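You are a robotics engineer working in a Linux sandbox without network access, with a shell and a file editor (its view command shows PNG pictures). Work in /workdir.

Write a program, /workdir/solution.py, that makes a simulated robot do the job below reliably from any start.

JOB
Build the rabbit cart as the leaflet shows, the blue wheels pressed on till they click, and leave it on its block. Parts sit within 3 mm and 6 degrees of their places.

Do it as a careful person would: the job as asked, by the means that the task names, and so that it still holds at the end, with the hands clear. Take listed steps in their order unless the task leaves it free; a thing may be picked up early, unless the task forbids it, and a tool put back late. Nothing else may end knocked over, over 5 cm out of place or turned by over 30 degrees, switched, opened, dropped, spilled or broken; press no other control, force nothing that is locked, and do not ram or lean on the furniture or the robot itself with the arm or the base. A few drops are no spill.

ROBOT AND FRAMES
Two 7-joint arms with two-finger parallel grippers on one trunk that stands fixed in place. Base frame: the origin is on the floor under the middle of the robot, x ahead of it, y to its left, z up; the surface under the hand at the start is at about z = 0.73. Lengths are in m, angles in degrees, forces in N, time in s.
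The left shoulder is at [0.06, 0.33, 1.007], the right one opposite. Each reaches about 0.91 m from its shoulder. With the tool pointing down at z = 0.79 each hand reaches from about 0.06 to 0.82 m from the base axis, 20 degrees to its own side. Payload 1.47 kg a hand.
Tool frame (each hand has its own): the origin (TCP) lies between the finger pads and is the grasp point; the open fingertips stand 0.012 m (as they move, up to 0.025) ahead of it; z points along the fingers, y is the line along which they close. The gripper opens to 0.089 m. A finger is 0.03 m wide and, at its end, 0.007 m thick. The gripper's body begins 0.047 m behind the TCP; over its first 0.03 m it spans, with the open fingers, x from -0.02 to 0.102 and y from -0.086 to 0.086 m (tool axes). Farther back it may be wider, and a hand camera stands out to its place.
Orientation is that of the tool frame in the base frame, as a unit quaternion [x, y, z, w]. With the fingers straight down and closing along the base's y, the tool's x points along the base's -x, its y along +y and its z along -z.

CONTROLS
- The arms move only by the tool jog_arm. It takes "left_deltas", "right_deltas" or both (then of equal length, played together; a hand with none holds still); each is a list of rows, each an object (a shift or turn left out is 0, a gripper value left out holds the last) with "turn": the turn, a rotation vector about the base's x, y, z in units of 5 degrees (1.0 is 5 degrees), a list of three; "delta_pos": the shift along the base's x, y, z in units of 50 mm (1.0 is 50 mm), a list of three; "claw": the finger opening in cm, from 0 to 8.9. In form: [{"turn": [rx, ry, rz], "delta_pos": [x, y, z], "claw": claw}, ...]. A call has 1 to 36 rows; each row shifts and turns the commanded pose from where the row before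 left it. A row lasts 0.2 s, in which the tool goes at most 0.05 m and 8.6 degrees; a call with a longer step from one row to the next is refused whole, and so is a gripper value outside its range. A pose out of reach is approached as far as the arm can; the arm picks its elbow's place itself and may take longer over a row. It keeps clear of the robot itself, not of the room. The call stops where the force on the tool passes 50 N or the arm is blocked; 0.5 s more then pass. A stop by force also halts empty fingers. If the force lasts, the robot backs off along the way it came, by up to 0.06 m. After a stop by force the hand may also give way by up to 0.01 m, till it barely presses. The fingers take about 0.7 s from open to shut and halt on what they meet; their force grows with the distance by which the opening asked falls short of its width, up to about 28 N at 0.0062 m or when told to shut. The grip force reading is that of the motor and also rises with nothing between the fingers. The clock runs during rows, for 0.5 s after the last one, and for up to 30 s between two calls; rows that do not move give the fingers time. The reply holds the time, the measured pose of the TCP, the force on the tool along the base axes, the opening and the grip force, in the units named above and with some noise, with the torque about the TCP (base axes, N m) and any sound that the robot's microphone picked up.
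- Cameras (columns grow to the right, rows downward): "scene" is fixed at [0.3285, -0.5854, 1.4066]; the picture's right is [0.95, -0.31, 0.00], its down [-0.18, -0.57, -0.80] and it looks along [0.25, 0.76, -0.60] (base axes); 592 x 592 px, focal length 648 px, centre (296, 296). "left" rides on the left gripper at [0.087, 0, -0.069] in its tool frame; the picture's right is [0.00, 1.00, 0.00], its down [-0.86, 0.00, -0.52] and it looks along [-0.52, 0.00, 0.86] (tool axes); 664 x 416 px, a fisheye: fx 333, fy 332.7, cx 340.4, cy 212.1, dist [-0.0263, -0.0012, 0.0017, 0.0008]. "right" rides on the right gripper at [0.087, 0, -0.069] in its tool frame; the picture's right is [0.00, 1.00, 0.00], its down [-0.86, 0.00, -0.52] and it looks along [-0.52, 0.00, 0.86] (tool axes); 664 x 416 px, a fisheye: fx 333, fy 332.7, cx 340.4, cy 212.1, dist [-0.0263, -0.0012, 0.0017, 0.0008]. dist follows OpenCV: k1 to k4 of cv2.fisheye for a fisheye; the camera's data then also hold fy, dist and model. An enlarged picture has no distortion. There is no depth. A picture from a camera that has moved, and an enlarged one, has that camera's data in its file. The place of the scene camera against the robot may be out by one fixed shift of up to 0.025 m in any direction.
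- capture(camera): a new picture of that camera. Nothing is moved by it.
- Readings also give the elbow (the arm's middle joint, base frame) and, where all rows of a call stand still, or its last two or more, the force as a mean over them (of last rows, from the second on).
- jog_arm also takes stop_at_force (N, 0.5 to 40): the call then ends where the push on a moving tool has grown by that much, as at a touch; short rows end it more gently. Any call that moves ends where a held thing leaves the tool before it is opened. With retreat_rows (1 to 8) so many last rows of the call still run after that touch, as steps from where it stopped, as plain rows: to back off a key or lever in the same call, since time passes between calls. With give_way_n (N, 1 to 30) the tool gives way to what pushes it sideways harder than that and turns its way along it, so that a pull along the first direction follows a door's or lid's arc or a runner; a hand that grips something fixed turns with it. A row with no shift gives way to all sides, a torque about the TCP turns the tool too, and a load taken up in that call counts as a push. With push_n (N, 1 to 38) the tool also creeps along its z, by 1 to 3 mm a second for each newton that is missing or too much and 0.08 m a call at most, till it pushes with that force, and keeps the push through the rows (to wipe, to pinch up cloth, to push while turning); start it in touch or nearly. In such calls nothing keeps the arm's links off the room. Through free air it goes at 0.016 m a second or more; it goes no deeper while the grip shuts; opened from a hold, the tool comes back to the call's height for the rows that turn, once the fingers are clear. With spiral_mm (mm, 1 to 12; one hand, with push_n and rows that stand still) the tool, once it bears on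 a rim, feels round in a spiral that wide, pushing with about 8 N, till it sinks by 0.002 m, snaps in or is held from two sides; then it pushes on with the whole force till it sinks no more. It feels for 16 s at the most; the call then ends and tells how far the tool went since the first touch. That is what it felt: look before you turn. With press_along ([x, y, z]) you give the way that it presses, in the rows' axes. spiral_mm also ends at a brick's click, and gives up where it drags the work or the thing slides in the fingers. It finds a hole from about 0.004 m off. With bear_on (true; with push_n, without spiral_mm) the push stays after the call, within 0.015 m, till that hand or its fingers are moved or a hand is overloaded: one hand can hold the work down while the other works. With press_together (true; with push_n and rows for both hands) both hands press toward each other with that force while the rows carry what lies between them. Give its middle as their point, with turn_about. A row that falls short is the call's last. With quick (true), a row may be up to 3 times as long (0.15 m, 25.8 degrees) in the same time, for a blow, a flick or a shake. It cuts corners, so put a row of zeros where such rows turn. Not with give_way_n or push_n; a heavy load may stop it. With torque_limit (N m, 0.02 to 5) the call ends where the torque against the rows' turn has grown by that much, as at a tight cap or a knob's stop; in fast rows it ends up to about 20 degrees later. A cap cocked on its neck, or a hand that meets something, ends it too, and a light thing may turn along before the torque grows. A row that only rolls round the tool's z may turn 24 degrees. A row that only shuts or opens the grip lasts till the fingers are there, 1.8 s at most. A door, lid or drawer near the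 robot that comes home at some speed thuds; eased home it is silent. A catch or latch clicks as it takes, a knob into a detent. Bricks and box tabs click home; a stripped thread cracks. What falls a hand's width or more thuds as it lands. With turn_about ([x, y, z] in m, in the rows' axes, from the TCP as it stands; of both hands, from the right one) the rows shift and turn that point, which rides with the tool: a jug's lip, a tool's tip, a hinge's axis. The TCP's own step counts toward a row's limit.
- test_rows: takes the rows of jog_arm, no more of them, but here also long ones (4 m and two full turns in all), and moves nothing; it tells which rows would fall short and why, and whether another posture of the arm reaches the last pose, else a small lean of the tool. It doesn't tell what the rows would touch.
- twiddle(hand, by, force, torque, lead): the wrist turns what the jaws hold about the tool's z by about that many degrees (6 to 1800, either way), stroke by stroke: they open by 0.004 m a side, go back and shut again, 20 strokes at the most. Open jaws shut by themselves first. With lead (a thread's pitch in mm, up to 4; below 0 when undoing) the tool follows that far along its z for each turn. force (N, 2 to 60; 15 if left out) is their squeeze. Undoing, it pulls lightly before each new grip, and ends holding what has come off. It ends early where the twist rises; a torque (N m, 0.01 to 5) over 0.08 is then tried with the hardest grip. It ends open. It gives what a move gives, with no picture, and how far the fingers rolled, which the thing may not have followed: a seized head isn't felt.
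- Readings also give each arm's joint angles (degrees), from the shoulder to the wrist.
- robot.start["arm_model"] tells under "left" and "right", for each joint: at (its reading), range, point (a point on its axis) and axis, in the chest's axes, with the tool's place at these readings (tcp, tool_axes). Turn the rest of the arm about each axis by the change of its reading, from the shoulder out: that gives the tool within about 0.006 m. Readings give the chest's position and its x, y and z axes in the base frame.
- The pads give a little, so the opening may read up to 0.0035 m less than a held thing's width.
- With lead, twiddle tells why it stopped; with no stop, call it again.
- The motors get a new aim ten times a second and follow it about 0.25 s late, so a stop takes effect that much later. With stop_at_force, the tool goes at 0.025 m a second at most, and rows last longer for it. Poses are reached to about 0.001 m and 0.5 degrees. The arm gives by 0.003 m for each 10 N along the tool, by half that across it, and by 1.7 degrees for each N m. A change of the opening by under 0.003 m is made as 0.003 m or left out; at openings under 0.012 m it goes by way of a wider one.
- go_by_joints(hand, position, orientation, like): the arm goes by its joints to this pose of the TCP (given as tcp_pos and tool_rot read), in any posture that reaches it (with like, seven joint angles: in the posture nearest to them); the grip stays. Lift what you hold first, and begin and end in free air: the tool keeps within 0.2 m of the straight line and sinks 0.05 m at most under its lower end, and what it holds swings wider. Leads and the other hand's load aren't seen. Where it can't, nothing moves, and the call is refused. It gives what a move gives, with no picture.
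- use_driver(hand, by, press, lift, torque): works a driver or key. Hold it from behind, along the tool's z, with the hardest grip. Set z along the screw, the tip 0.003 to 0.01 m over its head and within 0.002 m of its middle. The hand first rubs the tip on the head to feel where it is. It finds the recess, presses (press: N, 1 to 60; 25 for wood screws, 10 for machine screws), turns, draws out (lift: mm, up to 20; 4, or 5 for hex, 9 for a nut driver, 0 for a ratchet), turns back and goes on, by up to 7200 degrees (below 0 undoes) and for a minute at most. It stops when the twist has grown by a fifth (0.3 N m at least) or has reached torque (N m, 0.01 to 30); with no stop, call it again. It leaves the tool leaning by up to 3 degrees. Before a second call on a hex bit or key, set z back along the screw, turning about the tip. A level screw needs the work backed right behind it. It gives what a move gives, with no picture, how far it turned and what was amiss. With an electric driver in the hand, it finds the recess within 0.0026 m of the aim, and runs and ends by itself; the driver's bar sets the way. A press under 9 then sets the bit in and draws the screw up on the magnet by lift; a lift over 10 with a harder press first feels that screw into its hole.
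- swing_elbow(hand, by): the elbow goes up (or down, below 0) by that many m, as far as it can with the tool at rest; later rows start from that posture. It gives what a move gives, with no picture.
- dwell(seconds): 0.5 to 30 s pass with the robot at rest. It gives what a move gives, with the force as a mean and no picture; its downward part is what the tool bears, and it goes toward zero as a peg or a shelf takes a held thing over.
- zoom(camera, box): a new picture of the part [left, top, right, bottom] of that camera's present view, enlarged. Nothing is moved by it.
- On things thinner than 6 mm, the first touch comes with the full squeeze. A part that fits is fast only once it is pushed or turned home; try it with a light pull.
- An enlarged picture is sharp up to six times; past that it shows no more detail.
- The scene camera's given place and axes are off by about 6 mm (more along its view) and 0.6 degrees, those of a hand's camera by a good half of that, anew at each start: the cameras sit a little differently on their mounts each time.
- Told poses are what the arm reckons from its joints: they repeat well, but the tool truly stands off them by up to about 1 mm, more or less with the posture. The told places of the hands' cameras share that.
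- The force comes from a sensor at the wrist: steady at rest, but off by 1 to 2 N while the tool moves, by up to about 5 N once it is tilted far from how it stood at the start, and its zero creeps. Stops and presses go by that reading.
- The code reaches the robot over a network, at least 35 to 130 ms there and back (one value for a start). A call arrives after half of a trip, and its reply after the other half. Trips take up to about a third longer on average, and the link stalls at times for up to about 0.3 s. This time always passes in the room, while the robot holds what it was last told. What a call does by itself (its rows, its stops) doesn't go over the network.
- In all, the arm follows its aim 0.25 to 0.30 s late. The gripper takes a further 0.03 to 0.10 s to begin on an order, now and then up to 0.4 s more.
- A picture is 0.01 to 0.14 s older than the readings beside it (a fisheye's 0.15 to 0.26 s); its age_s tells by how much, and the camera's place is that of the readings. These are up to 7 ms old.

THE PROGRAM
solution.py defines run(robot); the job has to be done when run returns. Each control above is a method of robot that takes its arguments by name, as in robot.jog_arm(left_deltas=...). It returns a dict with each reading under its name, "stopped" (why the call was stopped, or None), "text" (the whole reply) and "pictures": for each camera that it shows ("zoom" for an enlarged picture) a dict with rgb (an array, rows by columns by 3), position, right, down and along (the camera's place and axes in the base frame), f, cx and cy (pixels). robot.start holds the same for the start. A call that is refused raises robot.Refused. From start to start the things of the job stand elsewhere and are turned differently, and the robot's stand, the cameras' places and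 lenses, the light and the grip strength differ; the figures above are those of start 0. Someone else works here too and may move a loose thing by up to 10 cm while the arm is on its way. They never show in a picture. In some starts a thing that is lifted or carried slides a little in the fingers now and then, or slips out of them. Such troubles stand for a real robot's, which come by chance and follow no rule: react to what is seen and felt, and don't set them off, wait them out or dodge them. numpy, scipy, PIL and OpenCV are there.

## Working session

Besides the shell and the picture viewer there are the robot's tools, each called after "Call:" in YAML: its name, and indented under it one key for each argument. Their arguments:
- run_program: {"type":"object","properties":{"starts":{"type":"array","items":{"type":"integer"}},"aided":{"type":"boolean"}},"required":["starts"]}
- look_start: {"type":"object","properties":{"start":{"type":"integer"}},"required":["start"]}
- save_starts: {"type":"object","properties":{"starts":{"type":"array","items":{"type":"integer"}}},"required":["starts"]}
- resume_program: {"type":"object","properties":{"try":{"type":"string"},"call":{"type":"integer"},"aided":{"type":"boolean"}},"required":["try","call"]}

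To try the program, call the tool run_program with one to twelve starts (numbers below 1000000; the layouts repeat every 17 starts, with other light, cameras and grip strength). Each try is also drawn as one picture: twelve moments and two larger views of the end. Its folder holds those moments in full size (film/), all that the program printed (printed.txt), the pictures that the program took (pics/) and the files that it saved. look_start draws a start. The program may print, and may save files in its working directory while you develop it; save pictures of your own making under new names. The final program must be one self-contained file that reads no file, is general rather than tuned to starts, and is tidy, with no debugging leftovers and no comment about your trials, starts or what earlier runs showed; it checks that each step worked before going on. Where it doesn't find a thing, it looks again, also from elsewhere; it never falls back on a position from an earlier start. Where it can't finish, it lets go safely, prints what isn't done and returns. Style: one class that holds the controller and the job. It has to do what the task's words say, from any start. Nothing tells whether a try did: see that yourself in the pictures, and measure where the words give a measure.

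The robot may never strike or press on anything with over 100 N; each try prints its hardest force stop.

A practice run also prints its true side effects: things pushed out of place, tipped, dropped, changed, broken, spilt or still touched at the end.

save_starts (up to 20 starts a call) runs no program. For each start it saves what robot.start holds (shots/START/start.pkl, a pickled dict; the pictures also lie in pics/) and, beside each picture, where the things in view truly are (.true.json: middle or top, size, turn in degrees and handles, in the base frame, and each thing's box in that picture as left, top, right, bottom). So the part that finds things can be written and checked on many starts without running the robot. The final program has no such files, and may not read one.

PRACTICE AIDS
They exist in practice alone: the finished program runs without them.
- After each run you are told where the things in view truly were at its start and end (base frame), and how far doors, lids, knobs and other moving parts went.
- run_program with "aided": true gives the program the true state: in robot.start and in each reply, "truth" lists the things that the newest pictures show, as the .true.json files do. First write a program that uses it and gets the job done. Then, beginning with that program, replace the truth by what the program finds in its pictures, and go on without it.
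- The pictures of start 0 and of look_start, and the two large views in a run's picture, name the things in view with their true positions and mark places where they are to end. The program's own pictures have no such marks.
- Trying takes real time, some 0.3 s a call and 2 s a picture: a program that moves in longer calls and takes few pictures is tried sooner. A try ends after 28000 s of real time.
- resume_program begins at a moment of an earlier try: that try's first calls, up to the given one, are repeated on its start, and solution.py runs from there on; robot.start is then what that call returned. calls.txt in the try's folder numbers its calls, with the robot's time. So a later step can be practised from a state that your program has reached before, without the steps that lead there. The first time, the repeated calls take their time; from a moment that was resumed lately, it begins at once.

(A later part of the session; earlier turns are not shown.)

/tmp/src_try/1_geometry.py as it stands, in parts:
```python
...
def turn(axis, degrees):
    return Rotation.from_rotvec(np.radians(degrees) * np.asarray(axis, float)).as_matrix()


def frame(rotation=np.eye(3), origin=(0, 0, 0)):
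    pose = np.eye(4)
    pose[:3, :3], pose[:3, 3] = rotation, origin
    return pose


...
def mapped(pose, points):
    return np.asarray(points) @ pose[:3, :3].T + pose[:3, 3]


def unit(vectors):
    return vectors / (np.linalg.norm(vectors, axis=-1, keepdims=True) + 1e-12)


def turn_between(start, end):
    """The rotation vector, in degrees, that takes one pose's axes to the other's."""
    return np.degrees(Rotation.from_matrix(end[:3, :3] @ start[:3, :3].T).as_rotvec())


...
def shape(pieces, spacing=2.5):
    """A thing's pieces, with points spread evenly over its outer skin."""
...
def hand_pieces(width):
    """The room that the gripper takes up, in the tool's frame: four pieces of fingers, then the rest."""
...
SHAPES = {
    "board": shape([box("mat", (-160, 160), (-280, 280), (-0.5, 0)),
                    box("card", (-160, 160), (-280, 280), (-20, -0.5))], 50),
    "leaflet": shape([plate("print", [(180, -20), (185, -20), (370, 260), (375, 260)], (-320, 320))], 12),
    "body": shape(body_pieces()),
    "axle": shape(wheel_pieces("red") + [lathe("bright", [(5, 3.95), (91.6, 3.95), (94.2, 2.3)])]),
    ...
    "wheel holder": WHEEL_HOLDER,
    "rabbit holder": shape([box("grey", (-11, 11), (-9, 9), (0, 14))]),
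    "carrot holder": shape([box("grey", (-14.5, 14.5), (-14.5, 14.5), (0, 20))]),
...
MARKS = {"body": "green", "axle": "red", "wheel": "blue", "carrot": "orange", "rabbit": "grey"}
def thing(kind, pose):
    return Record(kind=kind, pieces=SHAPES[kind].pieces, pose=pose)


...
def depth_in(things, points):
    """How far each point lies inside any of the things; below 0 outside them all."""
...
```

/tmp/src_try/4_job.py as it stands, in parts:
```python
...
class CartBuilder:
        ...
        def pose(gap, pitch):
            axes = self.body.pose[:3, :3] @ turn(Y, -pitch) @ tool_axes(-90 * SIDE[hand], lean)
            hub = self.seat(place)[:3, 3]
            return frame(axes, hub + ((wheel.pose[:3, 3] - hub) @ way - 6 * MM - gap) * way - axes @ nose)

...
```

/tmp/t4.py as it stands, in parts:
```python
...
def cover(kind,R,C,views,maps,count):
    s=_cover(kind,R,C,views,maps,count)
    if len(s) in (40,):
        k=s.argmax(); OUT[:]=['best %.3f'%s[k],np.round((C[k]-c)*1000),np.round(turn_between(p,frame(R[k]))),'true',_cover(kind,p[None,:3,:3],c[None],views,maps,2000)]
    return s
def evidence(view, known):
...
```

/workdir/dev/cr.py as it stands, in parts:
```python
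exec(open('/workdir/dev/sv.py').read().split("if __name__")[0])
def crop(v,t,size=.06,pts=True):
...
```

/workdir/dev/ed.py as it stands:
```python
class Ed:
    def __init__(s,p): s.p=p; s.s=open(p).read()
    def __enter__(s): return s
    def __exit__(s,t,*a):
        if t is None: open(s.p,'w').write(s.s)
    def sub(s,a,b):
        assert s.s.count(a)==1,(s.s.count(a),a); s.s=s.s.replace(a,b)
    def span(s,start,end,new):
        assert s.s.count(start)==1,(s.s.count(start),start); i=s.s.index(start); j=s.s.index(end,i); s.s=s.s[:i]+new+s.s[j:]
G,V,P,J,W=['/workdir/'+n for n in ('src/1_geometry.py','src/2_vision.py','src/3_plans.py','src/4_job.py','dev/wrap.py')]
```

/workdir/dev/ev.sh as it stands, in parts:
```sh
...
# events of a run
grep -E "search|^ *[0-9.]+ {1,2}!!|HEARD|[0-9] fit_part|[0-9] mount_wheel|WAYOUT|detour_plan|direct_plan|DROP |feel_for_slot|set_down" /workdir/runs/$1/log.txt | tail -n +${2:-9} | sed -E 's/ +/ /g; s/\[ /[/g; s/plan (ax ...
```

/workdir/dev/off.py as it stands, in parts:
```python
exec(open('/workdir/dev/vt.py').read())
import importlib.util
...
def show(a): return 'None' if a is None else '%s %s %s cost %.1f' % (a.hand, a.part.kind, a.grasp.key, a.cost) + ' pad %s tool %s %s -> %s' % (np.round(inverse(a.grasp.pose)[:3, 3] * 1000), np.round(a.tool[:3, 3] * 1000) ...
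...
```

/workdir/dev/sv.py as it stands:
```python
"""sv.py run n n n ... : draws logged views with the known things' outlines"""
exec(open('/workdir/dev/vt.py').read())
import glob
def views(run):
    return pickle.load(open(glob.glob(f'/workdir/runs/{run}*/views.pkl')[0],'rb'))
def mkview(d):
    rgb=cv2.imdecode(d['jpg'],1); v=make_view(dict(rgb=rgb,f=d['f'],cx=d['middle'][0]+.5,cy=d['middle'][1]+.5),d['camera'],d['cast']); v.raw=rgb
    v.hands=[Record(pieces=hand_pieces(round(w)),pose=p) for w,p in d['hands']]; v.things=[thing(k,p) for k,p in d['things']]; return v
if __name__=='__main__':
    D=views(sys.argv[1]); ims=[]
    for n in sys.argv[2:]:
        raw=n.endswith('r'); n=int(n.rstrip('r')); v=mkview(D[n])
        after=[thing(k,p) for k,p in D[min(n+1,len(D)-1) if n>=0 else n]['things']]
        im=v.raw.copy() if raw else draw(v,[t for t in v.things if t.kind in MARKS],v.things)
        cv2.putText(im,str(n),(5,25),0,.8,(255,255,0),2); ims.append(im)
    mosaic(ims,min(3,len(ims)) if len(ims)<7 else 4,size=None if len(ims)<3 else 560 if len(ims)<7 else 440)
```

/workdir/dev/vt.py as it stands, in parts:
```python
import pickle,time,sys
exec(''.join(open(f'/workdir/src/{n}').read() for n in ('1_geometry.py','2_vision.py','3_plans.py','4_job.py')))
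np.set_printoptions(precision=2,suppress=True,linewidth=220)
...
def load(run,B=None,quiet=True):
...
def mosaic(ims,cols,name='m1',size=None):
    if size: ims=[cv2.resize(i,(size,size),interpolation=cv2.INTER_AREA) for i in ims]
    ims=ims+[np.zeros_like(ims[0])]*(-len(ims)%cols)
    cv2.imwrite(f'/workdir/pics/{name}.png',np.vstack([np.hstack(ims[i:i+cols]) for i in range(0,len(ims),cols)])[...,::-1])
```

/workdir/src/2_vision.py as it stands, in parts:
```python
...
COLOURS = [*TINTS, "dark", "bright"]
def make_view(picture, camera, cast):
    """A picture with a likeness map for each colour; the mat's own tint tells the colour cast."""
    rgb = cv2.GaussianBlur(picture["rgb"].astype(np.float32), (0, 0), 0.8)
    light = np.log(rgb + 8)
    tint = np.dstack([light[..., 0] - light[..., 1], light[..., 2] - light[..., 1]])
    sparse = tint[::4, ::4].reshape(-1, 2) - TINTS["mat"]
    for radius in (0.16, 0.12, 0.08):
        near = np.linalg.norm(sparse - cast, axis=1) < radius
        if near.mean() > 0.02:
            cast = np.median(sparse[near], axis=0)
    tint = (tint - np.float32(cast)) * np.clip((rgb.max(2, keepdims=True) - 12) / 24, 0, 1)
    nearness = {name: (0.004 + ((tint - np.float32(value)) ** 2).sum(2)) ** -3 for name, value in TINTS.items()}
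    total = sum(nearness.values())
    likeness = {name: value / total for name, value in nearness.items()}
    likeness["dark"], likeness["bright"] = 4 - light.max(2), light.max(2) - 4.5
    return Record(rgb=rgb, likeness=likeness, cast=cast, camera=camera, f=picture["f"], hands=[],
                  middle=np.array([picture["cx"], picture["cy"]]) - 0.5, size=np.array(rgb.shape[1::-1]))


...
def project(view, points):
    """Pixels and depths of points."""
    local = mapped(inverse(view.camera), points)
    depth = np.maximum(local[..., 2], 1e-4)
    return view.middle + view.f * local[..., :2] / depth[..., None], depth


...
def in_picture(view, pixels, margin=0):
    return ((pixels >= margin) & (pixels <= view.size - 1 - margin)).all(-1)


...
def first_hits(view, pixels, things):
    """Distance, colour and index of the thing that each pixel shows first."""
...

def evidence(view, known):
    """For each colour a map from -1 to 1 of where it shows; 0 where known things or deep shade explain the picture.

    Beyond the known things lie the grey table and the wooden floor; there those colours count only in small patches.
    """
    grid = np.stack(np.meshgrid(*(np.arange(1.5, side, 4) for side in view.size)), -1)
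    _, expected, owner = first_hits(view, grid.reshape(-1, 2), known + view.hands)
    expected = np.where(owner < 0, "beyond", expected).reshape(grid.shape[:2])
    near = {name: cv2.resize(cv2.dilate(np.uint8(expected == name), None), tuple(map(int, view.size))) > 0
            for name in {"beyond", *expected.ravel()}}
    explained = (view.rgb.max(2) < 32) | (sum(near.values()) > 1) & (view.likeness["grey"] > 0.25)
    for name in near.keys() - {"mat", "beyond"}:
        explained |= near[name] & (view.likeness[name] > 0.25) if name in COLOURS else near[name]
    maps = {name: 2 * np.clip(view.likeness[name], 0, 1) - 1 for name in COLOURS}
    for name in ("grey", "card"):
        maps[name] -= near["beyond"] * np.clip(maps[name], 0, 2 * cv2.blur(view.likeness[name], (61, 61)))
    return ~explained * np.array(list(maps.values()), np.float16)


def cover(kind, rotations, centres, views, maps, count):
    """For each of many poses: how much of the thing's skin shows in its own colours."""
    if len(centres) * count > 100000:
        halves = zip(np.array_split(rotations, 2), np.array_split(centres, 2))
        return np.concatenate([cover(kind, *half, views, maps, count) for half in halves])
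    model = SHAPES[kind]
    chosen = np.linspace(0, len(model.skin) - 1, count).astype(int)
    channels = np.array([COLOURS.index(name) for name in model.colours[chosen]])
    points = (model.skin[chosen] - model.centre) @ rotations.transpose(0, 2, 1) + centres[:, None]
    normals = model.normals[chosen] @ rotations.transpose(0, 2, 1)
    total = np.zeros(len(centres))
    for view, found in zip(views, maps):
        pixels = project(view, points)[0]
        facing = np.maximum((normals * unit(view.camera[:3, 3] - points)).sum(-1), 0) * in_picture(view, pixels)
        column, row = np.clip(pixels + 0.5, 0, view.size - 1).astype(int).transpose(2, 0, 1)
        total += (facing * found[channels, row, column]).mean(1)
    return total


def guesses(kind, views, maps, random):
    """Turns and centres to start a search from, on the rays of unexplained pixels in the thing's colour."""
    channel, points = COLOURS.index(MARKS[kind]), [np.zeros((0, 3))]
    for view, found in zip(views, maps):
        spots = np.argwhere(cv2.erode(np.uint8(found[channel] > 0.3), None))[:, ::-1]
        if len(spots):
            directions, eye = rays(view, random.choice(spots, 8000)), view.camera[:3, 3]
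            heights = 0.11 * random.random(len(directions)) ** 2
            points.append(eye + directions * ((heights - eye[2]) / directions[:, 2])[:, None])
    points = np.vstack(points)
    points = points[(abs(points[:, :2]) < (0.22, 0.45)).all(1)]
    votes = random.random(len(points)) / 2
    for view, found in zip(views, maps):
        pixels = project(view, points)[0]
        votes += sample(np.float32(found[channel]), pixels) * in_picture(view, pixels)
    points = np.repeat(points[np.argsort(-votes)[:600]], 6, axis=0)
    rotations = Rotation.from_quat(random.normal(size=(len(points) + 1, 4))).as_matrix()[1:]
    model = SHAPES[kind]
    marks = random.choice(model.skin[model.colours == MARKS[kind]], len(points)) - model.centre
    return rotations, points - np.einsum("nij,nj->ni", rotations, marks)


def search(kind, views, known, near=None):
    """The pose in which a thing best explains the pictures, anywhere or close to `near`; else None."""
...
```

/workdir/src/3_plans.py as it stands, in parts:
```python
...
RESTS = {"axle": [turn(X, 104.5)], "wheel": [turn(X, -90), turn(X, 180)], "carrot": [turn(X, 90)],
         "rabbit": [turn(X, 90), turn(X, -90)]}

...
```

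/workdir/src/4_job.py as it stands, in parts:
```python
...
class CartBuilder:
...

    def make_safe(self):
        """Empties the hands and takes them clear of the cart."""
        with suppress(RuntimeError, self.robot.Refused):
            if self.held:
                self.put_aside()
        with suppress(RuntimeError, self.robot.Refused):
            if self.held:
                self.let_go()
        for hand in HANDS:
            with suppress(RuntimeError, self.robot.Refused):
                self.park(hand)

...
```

```bash
cd /workdir; cat > /tmp/e1.py <<'EOF'
exec(open('/workdir/dev/ed.py').read())
s=open(V).read(); a=s.index('def evidence('); b=s.index('def cover(')
open(V,'w').write(s[:a]+'''def evidence(view, known):
    """For each colour a map from -1 to 1 of where it shows; 0 where known things or deep shade explain the picture.

    Beyond the known things lie the grey table and the wooden floor; there those colours count only in small patches.
    """
    grid = np.stack(np.meshgrid(*(np.arange(1.5, side, 4) for side in view.size)), -1)
    _, expected, owner = first_hits(view, grid.reshape(-1, 2), known + view.hands)
    expected = np.where(owner < 0, "beyond", expected).reshape(grid.shape[:2])
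    near = {name: cv2.resize(cv2.dilate(np.uint8(expected == name), None), tuple(map(int, view.size))) > 0
            for name in {"beyond", *expected.ravel()}}
    beyond = near.pop("beyond")
    explained = (view.rgb.max(2) < 32) | (sum(near.values()) > 1) & (view.likeness["grey"] > 0.25)
    for name in near.keys() - {"mat"}:
        explained |= near[name] & (view.likeness[name] > 0.25) if name in COLOURS else near[name]
    maps = {name: 2 * np.clip(view.likeness[name], 0, 1) - 1 for name in COLOURS}
    for name in ("grey", "card"):
        patches = cv2.morphologyEx(view.likeness[name], cv2.MORPH_TOPHAT, np.ones((25, 25), np.uint8))
        maps[name][beyond] = (patches + (view.likeness[name] - 1) / 2)[beyond]
    return ~explained * np.array(list(maps.values()), np.float16)


'''+s[b:])
EOF
python /tmp/e1.py
cat > dev/reg.py <<'EOF'
"""reg.py SRC part nparts: re-runs logged searches (after the first survey, and the first survey's rabbit)"""
import sys,re,glob,os
src=sys.argv[1]; part,nparts=int(sys.argv[2]),int(sys.argv[3]); only=sys.argv[4] if len(sys.argv)>4 else ''
__name__='x'
t=open('/workdir/dev/vt.py').read().replace("/workdir/src/",src+"/"); exec(t)
def mkview(d):
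    rgb=cv2.imdecode(d['jpg'],1); v=make_view(dict(rgb=rgb,f=d['f'],cx=d['middle'][0]+.5,cy=d['middle'][1]+.5),d['camera'],d['cast'])
    v.hands=[Record(pieces=hand_pieces(round(w)),pose=p) for w,p in d['hands']]; return v
runs=[r for r in sorted(glob.glob('/workdir/runs/0[34]*')) if os.path.exists(r+'/views.pkl') and r.split('/')[-1][:3] in('034','038','039','040','043')]
for r in runs[part::nparts]:
    D=pickle.load(open(r+'/views.pkl','rb')); looks=[]; first=True; n=-1
    for line in open(r+'/log.txt'):
        m=re.search(r'look#(\d+) (\w+)',line)
        if m:
            n=int(m[1])
            if 'UNLOC' not in line: looks.append(n)
            continue
        if re.search(r' (make_safe|=watch_entry|=travel|=feel|=settle|let_go)',line) and not (looks and len(looks)>=2 and D[looks[-1]]['f']<900 and insurvey): looks=[]
        if ' make_safe' in line: insurvey=True; looks=[]
        if 'set_up' in line: insurvey=False
        if '=survey' in line: insurvey=False; first=False; looks=[]
        m=re.search(r' search (\w+) (near)? *(None|\w+ \[(.*?)\])',line)
        if not m or n+1>=len(D): continue
        kind=m[1]; near=bool(m[2]); 
        if only and kind!=only: continue
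        if first and kind!='rabbit': continue
        if m[3]=='None': continue
        pos=np.array(m[4].split(),float)/1000
        after=[thing(k,p) for k,p in D[n+1]['things']]
        cand=[t for t in after if t.kind==kind]
        if not cand: continue
        if near:
            things=[thing(k,p) for k,p in D[n]['things']]; it=min((t for t in things if t.kind==kind),key=lambda t:np.linalg.norm(t.pose[:3,3]-pos))
            known=[t for t in things if t is not it]; vs=looks[-2:]
        else:
            it=min(cand,key=lambda t:np.linalg.norm(t.pose[:3,3]-pos)); known=[t for t in after if t is not it and not(first and t.kind=='rabbit holder')]; vs=looks
        t0=time.time(); res=search(kind,[mkview(D[k]) for k in vs],known,it.pose if near else None)
        e=None if res is None else np.linalg.norm(res[:3,3]-pos)*1000
        print(r.split('/')[-1],line.split()[0],kind,'near' if near else 'first' if first else 'glob',len(vs),'NONE' if e is None else ('ok' if e<3 else 'DIFF')+' %.1f'%e,'%.0fs'%(time.time()-t0),flush=True)
EOF
export OMP_NUM_THREADS=1; (timeout 560 python dev/reg.py /workdir/src 0 1 > /tmp/reg_new.txt 2>&1 &) ; timeout 560 python dev/reg.py /tmp/src_043 0 1 > /tmp/reg_old.txt 2>&1; sleep 5; wc -l /tmp/reg_*.txt; for f in old new; do echo $f; awk '{print $4,$6}' /tmp/reg_$f.txt | sort | uniq -c; grep -v " ok " /tmp/reg_$f.txt; done
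```

```text
  85 /tmp/reg_new.txt
  87 /tmp/reg_old.txt
 172 total
old
     42 first ok
     40 glob ok
      1 near DIFF
      4 near ok
040_start103 184.1 wheel near 2 DIFF 9.7 2s
new
     42 first ok
      1 glob NONE
     37 glob ok
      1 near DIFF
      4 near ok
039_start5 1303.3 rabbit glob 4 NONE 6s
040_start103 184.1 wheel near 2 DIFF 9.6 2s
```

```bash
cd /workdir; tail -3 /tmp/reg_new.txt /tmp/reg_old.txt; grep -n "search rabbit" runs/039_start5/log.txt | cut -c1-200; awk '$1>1270 && $1<1304' runs/039_start5/log.txt | grep look | cut -c1-100
```

```text
45:  55.8  search rabbit  rabbit [-105.  -194.7   -0.2] z[ 0.  -0.1 57.3] x[57.3 -0.2 -0. ] 4.9s
775:1000.0  search rabbit  rabbit [-102.5 -199.4   20.2] z[  1.2 -56.2 -11.3] x[56.9  2.4 -6.1] 6.4s
884:1162.7  search rabbit  rabbit [   8.  -140.2    6.8] z[12.4 55.6  5.7] x[-54.1  13.4 -13.4] 5.9s
939:1237.2  search rabbit  rabbit [  -0.1 -131.3   13.9] z[11.4 55.8 -6.3] x[-54.9   9.7 -13.3] 5.6s
999:1303.3  search rabbit  rabbit [  9.6 -71.4   0.8] z[-7.7 16.7 54.2] x[-52.4 -23.3  -0.3] 6.7s
1289.7  look#110 left f315 located [ 0.1 -0.1  1.3]
1292.3  look#111 left f317 located [ 0.1 -0.6 -0.8]
1297.1  look#112 right f316 located [-0.3  0.2 -0.4]
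1299.7  look#113 right f316 located [ 0.2 -0.   0.2]tail: option used in invalid context -- 3
```

```bash
cd /workdir; python dev/sv.py 039_start5 111r 112r 113r; tail -n 2 /tmp/reg_new.txt; tail -n 2 /tmp/reg_old.txt
```

```text
043_start131 607.4 rabbit glob 4 ok 0.0 6s
043_start131 670.5 rabbit glob 4 ok 0.1 5s
043_start131 607.4 rabbit glob 4 ok 0.0 5s
043_start131 670.5 rabbit glob 4 ok 0.1 5s
```

View /workdir/pics/m1.png

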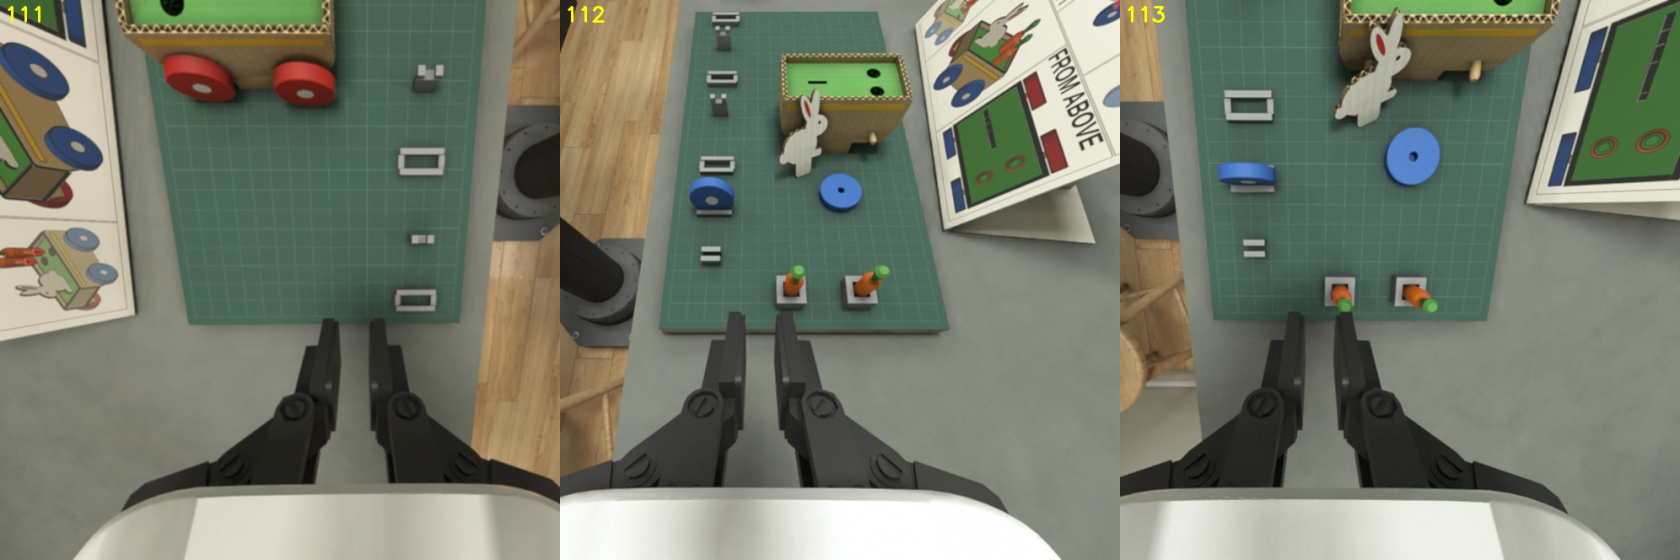

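```bash
cd /workdir; cat > dev/seeds.py <<'EOF'
import sys,glob
src=sys.argv[1]; __name__='x'
t=open('/workdir/dev/vt.py').read().replace("/workdir/src/",src+"/"); exec(t)
def mkview(d):
    rgb=cv2.imdecode(d['jpg'],1); v=make_view(dict(rgb=rgb,f=d['f'],cx=d['middle'][0]+.5,cy=d['middle'][1]+.5),d['camera'],d['cast'])
    v.hands=[Record(pieces=hand_pieces(round(w)),pose=p) for w,p in d['hands']]; return v
_rng=np.random.default_rng
for run,ns,pos in (('039_start5',range(110,114),(9.6,-71.4,.8)),('043_start130',range(59,71),(-145.6,-194.7,37.6)),('043_start130',range(59,63),(-145.6,-194.7,37.6))):
    D=pickle.load(open(f'/workdir/runs/{run}/views.pkl','rb')); vs=[mkview(D[n]) for n in ns]
    known=[thing(k,p) for k,p in D[ns[-1]+1]['things'] if k!='rabbit']; out=[]
    for seed in range(8):
        np.random.default_rng=lambda s:_rng(seed)
        r=search('rabbit',vs,known); out.append('-' if r is None else '%.0f'%np.linalg.norm(r[:3,3]*1000-pos))
    print(src,run,len(vs),out,flush=True)
EOF
export OMP_NUM_THREADS=1; python dev/seeds.py /tmp/src_043 > /tmp/a.txt & python dev/seeds.py /workdir/src; wait; cat /tmp/a.txt
```

```text
/workdir/src 039_start5 4 ['-', '-', '-', '-', '-', '-', '-', '-']
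/workdir/src 043_start130 12 ['0', '-', '0', '-', '0', '-', '-', '-']
/workdir/src 043_start130 4 ['-', '-', '-', '-', '-', '-', '-', '-']
/tmp/src_043 039_start5 4 ['0', '0', '0', '0', '0', '0', '0', '1']
/tmp/src_043 043_start130 12 ['-', '-', '-', '-', '-', '-', '-', '-']
/tmp/src_043 043_start130 4 ['-', '-', '-', '-', '-', '-', '-', '-']
```

```bash
cd /workdir; cat > /tmp/t5.py <<'EOF'
__name__='x'
import sys; 
exec(open('/workdir/dev/sv.py').read())
D=views('039_start5'); V=[mkview(D[n]) for n in range(110,114)]
p=[p for k,p in D[114]['things'] if k=='rabbit'][0]; model=SHAPES['rabbit']; c=mapped(p,model.centre)
known=[thing(k,p) for k,p in D[114]['things'] if k!='rabbit']
_cover=cover; OUT=[]
def cover(kind,R,C,views,maps,count):
    s=_cover(kind,R,C,views,maps,count)
    if len(s) in (3600,40):
        k=s.argmax(); near=np.linalg.norm(C-c,axis=1)<.04; print('best %.3f'%s[k],np.round((C[k]-c)*1000),np.round(turn_between(p,frame(R[k]))),near.sum(),'true',_cover(kind,p[None,:3,:3],c[None],views,maps,2000))
    return s
_fit=fit_thing
def fit_thing(*a):
    r=_fit(*a); print('   fit %.2f/%d'%r[1:],np.round((mapped(r[0],model.centre)-c)*1000),np.round(turn_between(p,r[0]))); return r
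print(search('rabbit',V,known), depth_in(known,c[None]))
mosaic([np.uint8(np.dstack([evidence(v,known)[COLOURS.index('grey')].astype(float)*127+128]*3)) for v in V],4,size=400)
EOF
python /tmp/t5.py
```

```text
best 0.392 [  0.  11. -12.] [-30. -16. -42.] 2465 true [0.39]
best 0.394 [ 13.  15. -21.] [ 56.  92. 101.] 40 true [0.39]
   fit 0.24/144 [ 12.  18. -22.] [ 70. 126. 105.]
   fit 0.20/147 [ 16.  17. -18.] [ 65.  92. 130.]
   fit 0.11/178 [ 13.  19. -23.] [42. 87. 79.]
   fit 0.19/161 [ 14.   9. -16.] [ 88. 104. 113.]
   fit 0.23/199 [ 14.  10. -13.] [ 77.  98. 116.]
   fit 0.20/128 [ 10.  18. -21.] [ 49. -71.  54.]
   fit 0.09/181 [  7.  17. -23.] [114.  16. -93.]
   fit 0.18/139 [ 10.  18. -19.] [-64.  60. -23.]
None [-1.]
```

View /workdir/pics/m1.png

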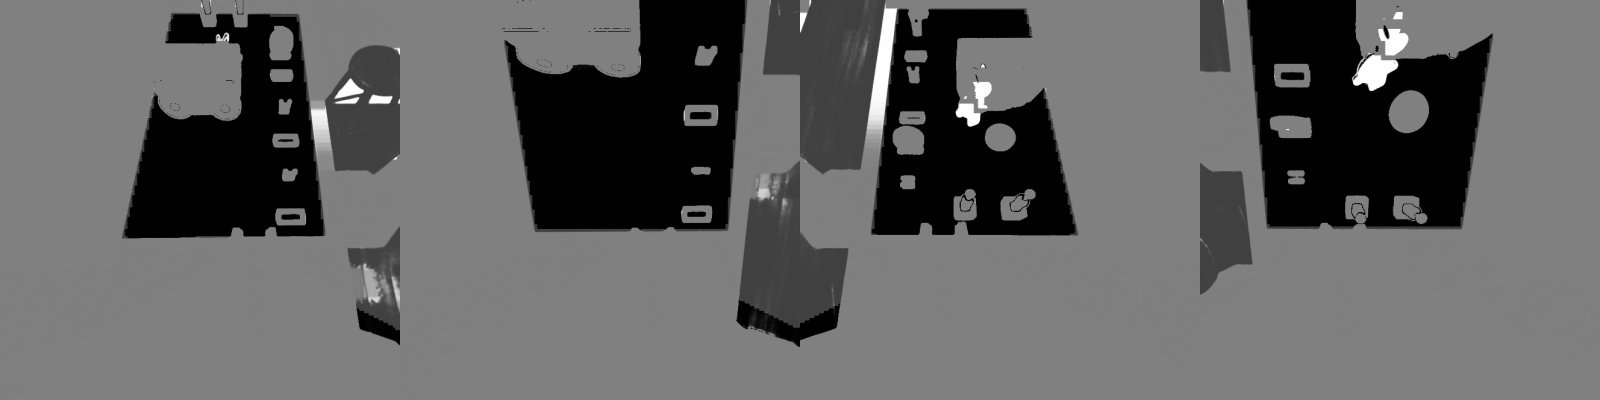

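```bash
cd /workdir; cp /tmp/src_043/2_vision.py src/2_vision.py; cat > /tmp/e1.py <<'EOF'
exec(open('/workdir/dev/ed.py').read())
s=open(V).read(); a=s.index('def evidence('); b=s.index('def cover(')
open(V,'w').write(s[:a]+'''def evidence(view, known):
    """Maps of how far each pixel speaks for a new thing of each colour (-1 to 1), and of how far it sees freely.

    A colour that is expected there anyway says nothing: that of a known thing, the table's grey or the floor's brown.
    """
    def enlarged(image):
        return cv2.resize(cv2.dilate(np.float32(image).reshape(grid.shape[:2]), None), tuple(map(int, view.size)))

    grid = np.stack(np.meshgrid(*(np.arange(1.5, side, 4) for side in view.size)), -1)
    distance, expected, owner = first_hits(view, grid.reshape(-1, 2), known + view.hands)
    beyond, maps = enlarged(owner < 0), []
    for name in COLOURS:
        likeness = np.clip(view.likeness[name], 0, 1)
        usual = enlarged(expected == name)
        if name == "card":
            usual = np.maximum(usual, beyond * cv2.morphologyEx(likeness, cv2.MORPH_OPEN, np.ones((25, 25), np.uint8)))
        maps.append(likeness * (1 - usual) - (1 - likeness) * (1 - beyond / 2))
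    telling = (view.rgb.max(2) > 32) * (1 - enlarged(expected == "print"))
    return Record(maps=np.float16(telling * np.array(maps)), depth=enlarged(np.minimum(distance, 9)))


'''+s[b:])
with Ed(V) as e:
    e.sub('''        pixels = project(view, points)[0]
        facing = np.maximum((normals * unit(view.camera[:3, 3] - points)).sum(-1), 0) * in_picture(view, pixels)
        column, row = np.clip(pixels + 0.5, 0, view.size - 1).astype(int).transpose(2, 0, 1)
        total += (facing * found[channels, row, column]).mean(1)
''','''        pixels, sight = project(view, points)[0], view.camera[:3, 3] - points
        column, row = np.clip(pixels + 0.5, 0, view.size - 1).astype(int).transpose(2, 0, 1)
        shown = in_picture(view, pixels) & (np.linalg.norm(sight, axis=-1) < found.depth[row, column])
        total += (shown * np.maximum((normals * unit(sight)).sum(-1), 0) * found.maps[channels, row, column]).mean(1)
''')
    e.sub("found[channel] > 0.3","found.maps[channel] > 0.3")
    e.sub("np.float32(found[channel])","np.float32(found.maps[channel])")
EOF
python /tmp/e1.py; export OMP_NUM_THREADS=1; (timeout 570 python dev/reg.py /workdir/src 0 1 > /tmp/reg_new.txt 2>&1 &) ; python dev/seeds.py /workdir/src; sleep 240;  awk '{print $4,$6}' /tmp/reg_new.txt | sort | uniq -c; grep -v " ok " /tmp/reg_new.txt
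```

```text
/workdir/src 039_start5 4 ['0', '0', '0', '0', '0', '0', '0', '0']
/workdir/src 043_start130 12 ['-', '-', '-', '-', '-', '-', '-', '-']
/workdir/src 043_start130 4 ['-', '-', '-', '-', '-', '-', '-', '-']
     42 first ok
      1 glob NONE
     38 glob ok
      1 near DIFF
      4 near ok
039_start2 911.5 carrot glob 4 NONE 4s
040_start103 184.1 wheel near 2 DIFF 9.6 2s
```

```bash
cd /workdir; cat > /tmp/t5.py <<'EOF'
__name__='x'
import sys; 
exec(open('/workdir/dev/sv.py').read())
run,kind,a,b=sys.argv[1:5]; a,b=int(a),int(b); pos=np.array(sys.argv[5:8],float)/1000
D=views(run); V=[mkview(D[n]) for n in range(a,b)]
T=[thing(k,p) for k,p in D[b]['things']]
it=min([t for t in T if t.kind==kind] or [thing(kind,pickle.load(open('/tmp/p130.pkl','rb')))],key=lambda t:np.linalg.norm(t.pose[:3,3]-pos)); p=it.pose; model=SHAPES[kind]; c=mapped(p,model.centre)
known=[t for t in T if t is not it]
_cover=cover; OUT=[]
def cover(kind,R,C,views,maps,count):
    s=_cover(kind,R,C,views,maps,count)
    if len(s) in (3600,40):
        k=s.argmax(); near=np.linalg.norm(C-c,axis=1)<.04; print('best %.3f'%s[k],np.round((C[k]-c)*1000),np.round(turn_between(p,frame(R[k]))),near.sum(),'true',_cover(kind,p[None,:3,:3],c[None],views,maps,2000))
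    return s
_fit=fit_thing
def fit_thing(*a):
    r=_fit(*a); print('   fit %.2f/%d'%r[1:],np.round((mapped(r[0],model.centre)-c)*1000),np.round(turn_between(p,r[0]))); return r
print(search(kind,V,known))
mosaic([v.raw for v in V[:4]]+[np.uint8(np.dstack([evidence(v,known).maps[COLOURS.index(MARKS[kind])].astype(float)*127+128]*3)) for v in V[:4]],4,size=400)
EOF
awk '$1>880 && $1<912' runs/039_start2/log.txt | grep -E "look|search" | cut -c1-120; python /tmp/t5.py 043_start130 rabbit 59 71 0 0 0
```

```text
 897.5  look#123 left f315 located [-0.2  0.   0. ]
 900.2  look#124 left f316 located [-0.1 -1.5  0.4]
 905.1  look#125 right f316 located [ 0.7 -0.2  0. ]
 907.8  look#126 right f314 located [-0.2  0.1  0.6]
 911.5  search carrot  carrot [  26.1 -148.3    8.3] z[54.5 17.6  1.8] x 5.1s
best -0.082 [ 11. -16.  14.] [124.  27. -87.] 1477 true [0.02]
best -0.008 [-20.   1.  14.] [ 58.  11. 135.] 32 true [0.02]
   fit 0.09/406 [-22.   3.  10.] [ 58.   8. 130.]
   fit 0.21/387 [-13.  -2.  11.] [-5. -3.  2.]
   fit 0.26/386 [17.  2. 25.] [ 12. 133.  -2.]
   fit 0.12/408 [-15.   1.  19.] [143. -49. -90.]
   fit 0.12/394 [-13.  13.  33.] [158. -43. -45.]
   fit 0.07/389 [-21.   3.  11.] [ 22. 104. -44.]
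   fit 0.10/398 [-17.   2.  18.] [149. -54. -72.]
   fit 0.10/412 [-22.   2.   8.] [-40. -58. -20.]
None
```

```bash
cd /workdir; python /tmp/t5.py 039_start2 carrot 123 127 26 -148 8
```

```text
best -0.091 [-1. -1.  0.] [-74. -15.  -3.] 3200 true [0.01]
best 0.031 [ 1. -0. -1.] [-27.  -9.   0.] 40 true [0.01]
   fit 0.88/117 [-0.  0. -0.] [-26.  -8.  -1.]
   fit 0.90/116 [-0. -0.  0.] [1. 0. 0.]
   fit 0.90/116 [-0. -0. -0.] [5. 2. 0.]
   fit 0.91/116 [ 0.  0. -0.] [-26.  -8.  -1.]
   fit 0.90/116 [-0. -0.  0.] [97. 31.  3.]
   fit 0.52/113 [2. 1. 0.] [-50. 143.  96.]
   fit 0.52/113 [2. 1. 0.] [ -24.   93. -151.]
   fit 0.90/116 [-0. -0.  0.] [148.  48.   5.]
None
```

View /workdir/pics/m1.png

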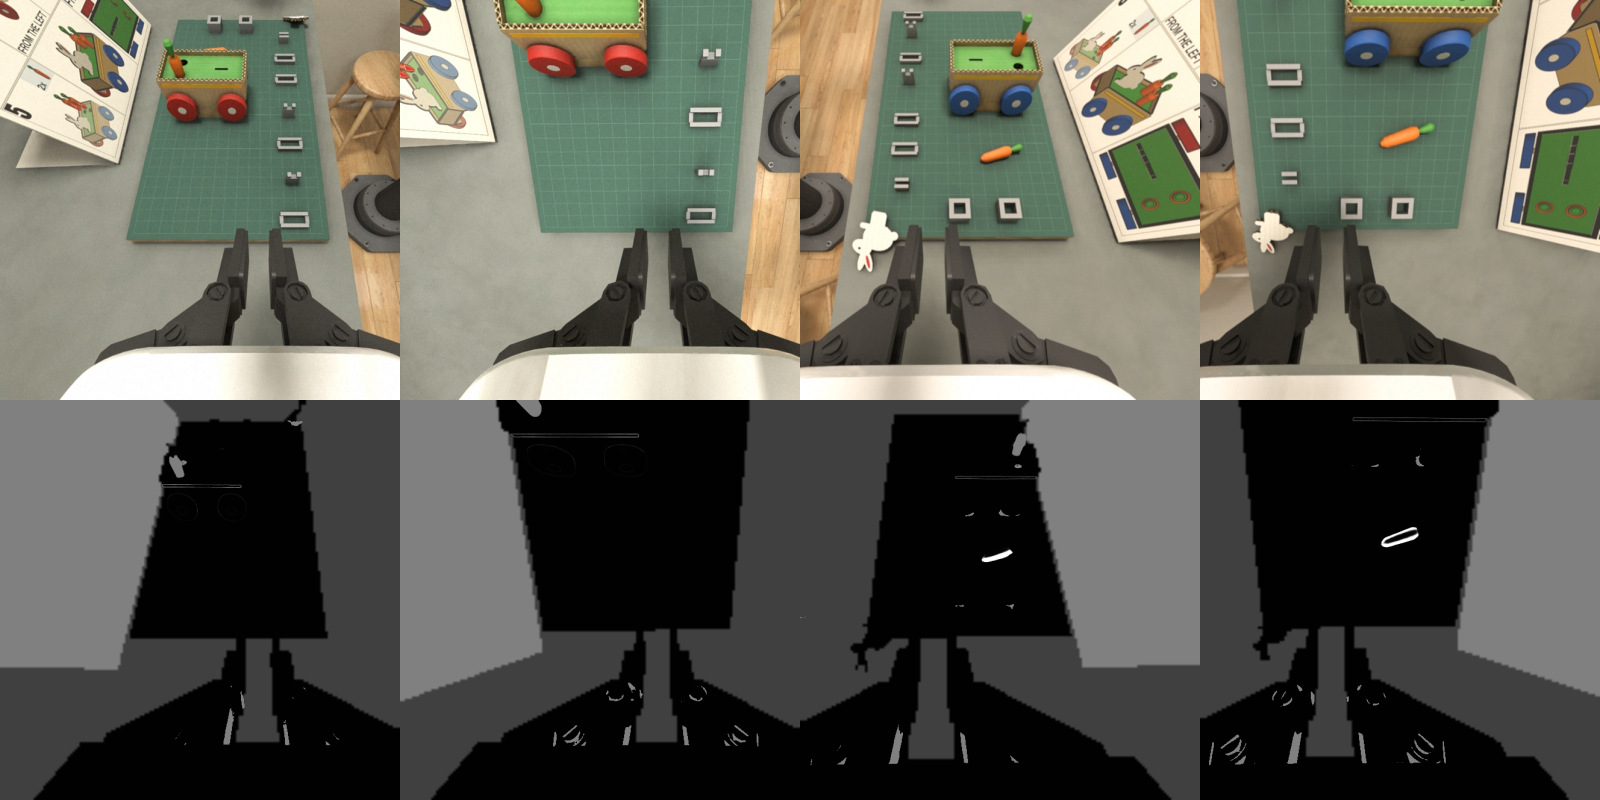

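```bash
cd /workdir; cat > /tmp/t6.py <<'EOF'
__name__='x'
import sys; 
exec(open('/workdir/dev/sv.py').read())
D=views('039_start2'); v=mkview(D[126]); T=[thing(k,p) for k,p in D[127]['things']]
it=min([t for t in T if t.kind=='carrot'],key=lambda t:t.pose[2,3]); u=project(v,mapped(it.pose,(0,0,.03)))[0].astype(int)
for dy in range(-9,10,2):
    c=v.rgb[u[1]+dy,u[0]]; l=np.log(c+8); print(c.round(),np.array([l[0]-l[1],l[2]-l[1]])-v.cast,'%.2f'%v.likeness['orange'][u[1]+dy,u[0]])
# card statistics in several runs
for run in ('039_start2','043_start122','043_start123','043_start124','043_start125','043_start126','043_start127','043_start128','043_start129','040_start109','040_start111'):
    D=views(run); n=[i for i,d in enumerate(D) if d['hand']=='right' and d['f']<330 and len(d['things'])>10][0]; v=mkview(D[n]); 
    g=np.stack(np.meshgrid(np.arange(0,664,2),np.arange(0,664,2)),-1).reshape(-1,2); _,col,own=first_hits(v,g,v.things+v.hands)
    l=np.log(v.rgb[g[:,1],g[:,0]]+8); t=np.c_[l[:,0]-l[:,1],l[:,2]-l[:,1]]-v.cast
    print(run,*[(name,np.percentile(t[col==name],[20,50,80],axis=0).T.round(2).tolist()) for name in ('card','orange')])
EOF
python /tmp/t6.py
```

```text
[220. 120.  55.] [ 0.49 -0.65] 0.86
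[251. 137.  58.] [ 0.49 -0.73] 0.98
[255. 150.  72.] [ 0.42 -0.63] 0.41
[255. 162.  87.] [ 0.34 -0.54] 0.01
[255. 168.  95.] [ 0.31 -0.48] 0.00
[255. 168.  94.] [ 0.31 -0.5 ] 0.00
[255. 160.  83.] [ 0.36 -0.57] 0.03
[255. 148.  66.] [ 0.43 -0.69] 0.83
[251. 134.  50.] [ 0.51 -0.85] 1.00
[229. 117.  45.] [ 0.55 -0.82] 1.00
039_start2 ('card', [[0.02, 0.07, 0.09], [-0.4, -0.37, -0.28]]) ('orange', [[0.44, 0.57, 0.62], [-0.85, -0.69, -0.52]])Traceback (most recent call last):
  File "/tmp/t6.py", line 13, in <module>
    print(run,*[(name,np.percentile(t[col==name],[20,50,80],axis=0).T.round(2).tolist()) for name in ('card','orange')])
                      ~~~~~~~~~~~~~^^^^^^^^^^^^^^^^^^^^^^^^^^^^^^^^
    return _quantile_unchecked(
        a, q, axis, out, overwrite_input, method, keepdims, weights)
    return _ureduce(a,
                    func=_quantile_ureduce_func,
    ...<5 lines>...
                    overwrite_input=overwrite_input,
                    method=method)
    r = func(a, **kwargs)
    result = _quantile(arr,
                       quantiles=q,
    ...<2 lines>...
                       out=out,
                       weights=wgt)
    slices_having_nans = np.isnan(arr[-1, ...])
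                                  ~~~^^^^^^^^^
IndexError: index -1 is out of bounds for axis 0 with size 0
```

```bash
cd /workdir; cat > /tmp/e1.py <<'EOF'
exec(open('/workdir/dev/ed.py').read())
with Ed(V) as e:
    e.sub('''    """A picture with a likeness map for each colour; the mat's own tint tells the colour cast."""
''','''    """A picture with a likeness map for each colour.

    The mat's own tint tells the colour cast. Warm pixels whose red is overexposed are redder than they show.
    """
''')
    e.sub('''    nearness = {name''','''    tint[(rgb[..., 0] > 252) & (tint[..., 0] > 0.25), 0] += 0.2
    nearness = {name''')
    e.sub('''        usual = enlarged(expected == name)
        if name == "card":
            usual = np.maximum(usual, beyond * cv2.morphologyEx(likeness, cv2.MORPH_OPEN, np.ones((25, 25), np.uint8)))
        maps.append(likeness * (1 - usual) - (1 - likeness) * (1 - beyond / 2))
''','''        usual, against = enlarged(expected == name), (1 - likeness) * (1 - beyond / 2)
        if name == "card":
            usual = np.maximum(usual, beyond * cv2.morphologyEx(likeness, cv2.MORPH_OPEN, np.ones((25, 25), np.uint8)))
            against *= 1 - 0.5 * view.likeness["grey"]
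        maps.append(likeness * (1 - usual) - against)
''')
EOF
python /tmp/e1.py; export OMP_NUM_THREADS=1; python /tmp/t5.py 039_start2 carrot 123 127 26 -148 8 | head -2;  python /tmp/t5.py 043_start130 rabbit 59 71 0 0 0 & python dev/seeds.py /workdir/src; wait
```

```text
best 0.157 [ 1. -1.  0.] [-2.  6.  1.] 3265 true [0.18]
best 0.207 [-0. -0. -1.] [121.  40.   5.] 40 true [0.18]
best -0.049 [ 4. -8.  2.] [  -4. -170.   27.] 1477 true [0.06]
best 0.000 [ 9. -1. 17.] [  4. 129.  -9.] 32 true [0.06]
   fit 0.28/444 [10. -2. 17.] [ -1. 119.  -6.]
   fit 0.57/401 [-0.  0.  0.] [0. 0. 0.]
   fit 0.30/410 [ 6. -1. 20.] [ 136.   -9. -110.]
   fit 0.33/422 [-6. -1. 11.] [161.  -1.  64.]
   fit 0.23/474 [ 3. -8.  3.] [   1. -174.   21.]
   fit 0.29/420 [-4. -1. 20.] [  70.   -8. -162.]
   fit 0.31/442 [ 2. -3.  1.] [  -3. -174.   11.]
   fit 0.38/425 [ 0. -1. -0.] [153.   0.  93.]
[[-0.53  0.02 -0.85 -0.15]
 [ 0.01  1.    0.02 -0.19]
 [ 0.85  0.   -0.53  0.04]
 [ 0.    0.    0.    1.  ]]
/workdir/src 039_start5 4 ['0', '0', '0', '0', '0', '0', '0', '0']
/workdir/src 043_start130 12 ['0', '0', '-', '0', '0', '1', '1', '0']
/workdir/src 043_start130 4 ['-', '-', '-', '-', '-', '-', '-', '-']
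```

```bash
cd /workdir; cat > /tmp/e1.py <<'EOF'
exec(open('/workdir/dev/ed.py').read())
s=open(V).read(); a=s.index('def evidence('); b=s.index('def cover(')
open(V,'w').write(s[:a]+'''def evidence(view, known):
    """Maps of how far each pixel speaks for a new thing of each colour (-1 to 1), and of the free depth there.

    A colour that is expected anyway says nothing: that of a known thing, the table's grey or a wide brown floor.
    The flutes of corrugated card look grey, so grey counts only half against card.
    """
    def enlarged(image):
        return cv2.resize(cv2.dilate(np.float32(image).reshape(grid.shape[:2]), None), tuple(map(int, view.size)))

    grid = np.stack(np.meshgrid(*(np.arange(1.5, side, 4) for side in view.size)), -1)
    distance, expected, owner = first_hits(view, grid.reshape(-1, 2), known + view.hands)
    unknown, maps = enlarged(owner < 0), []
    for name in COLOURS:
        likeness = np.clip(view.likeness[name], 0, 1)
        support, doubt = likeness * (1 - enlarged(expected == name)), (1 - likeness) * (1 - unknown / 2)
        if name == "card":
            support *= 1 - unknown * cv2.morphologyEx(likeness, cv2.MORPH_OPEN, np.ones((25, 25), np.uint8))
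            doubt *= 1 - view.likeness["grey"] / 2
        maps.append(support - doubt)
    telling = (view.rgb.max(2) > 32) * (1 - enlarged(expected == "print"))
    return Record(maps=np.float16(telling * np.array(maps)), depth=enlarged(np.minimum(distance, 9)))


'''+s[b:])
with Ed(P) as e:
    e.sub('"rabbit": [turn(X, 90), turn(X, -90)]}','"rabbit": [np.eye(3), turn(X, 90), turn(X, -90)]}')
EOF
python /tmp/e1.py; export OMP_NUM_THREADS=1; python dev/reg.py /workdir/src 0 2 > /tmp/r0.txt 2>&1 & python dev/reg.py /workdir/src 1 2 > /tmp/r1.txt 2>&1; wait; cat /tmp/r0.txt /tmp/r1.txt > /tmp/reg_new.txt;  awk '{print $4,$6}' /tmp/reg_new.txt | sort | uniq -c; grep -v " ok " /tmp/reg_new.txt;  awk '$1>335 && $1<366' runs/043_start131/log.txt | cut -c1-200; grep -nE "^ *[0-9]+" runs/043_start131/calls.txt | awk -F: 'NR>0' | sed -n 1,3p | cut -c1-200
```

```text
     42 first ok
     40 glob ok
      1 near DIFF
      4 near ok
040_start103 184.1 wheel near 2 DIFF 9.6 3s
 338.9   =feel True e [ 1.4 -0.  -0.7] [-0.3 -0.   0.3] F [-0.2 -0.1  0. ]  0.0s
 342.7   =settle e [-0.3  0.5 -0.3] [-0.3 -0.   0.5] F [-0.1 -0.3  0.1]  0.0s
 345.3   =claw right 0 4.7 0.0s
 345.3  insert the rabbit ('left', 'right')
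 345.3   lift
 352.8     stopped: stopped in row 7 (right hand): the force on the tool changed by as much as was asked; the 
 352.8    =feel False e [-0.   0.3  2.1] [ 0.3  0.1 -0.3] F [-0.2 -0.1  0.9] STOP 0.0s
 352.8    !! travel the right hand met something on its way
 352.8   !! insert the right hand met something on its way
 352.8  !! fit_part the right hand met something on its way
 352.8 make_safe
 352.8  put_aside
 352.8   set_down [ -11.  -149.7    0. ](h34 l-172,-51)
 361.0      stopped: stopped in row 25 (right hand): the force on the tool changed by as much as was asked; the
 361.0     =feel False e [ 0.4 -0.  33.2] [-0.1  0.  -0. ] F [-0.1 -0.1  0.6] STOP 0.0s
 361.0     !! travel the right hand met something on its way
 361.0    !! set_down the right hand met something on its way
 361.0   !! put_aside the right hand met something on its way
 361.0  let_go
 362.3   =claw right 13.7 14.0 0.0s
 364.6  park left
1:1 2.8 s go_by_joints
2:2 4.4 s jog_arm
3:3 7.0 s go_by_joints
```

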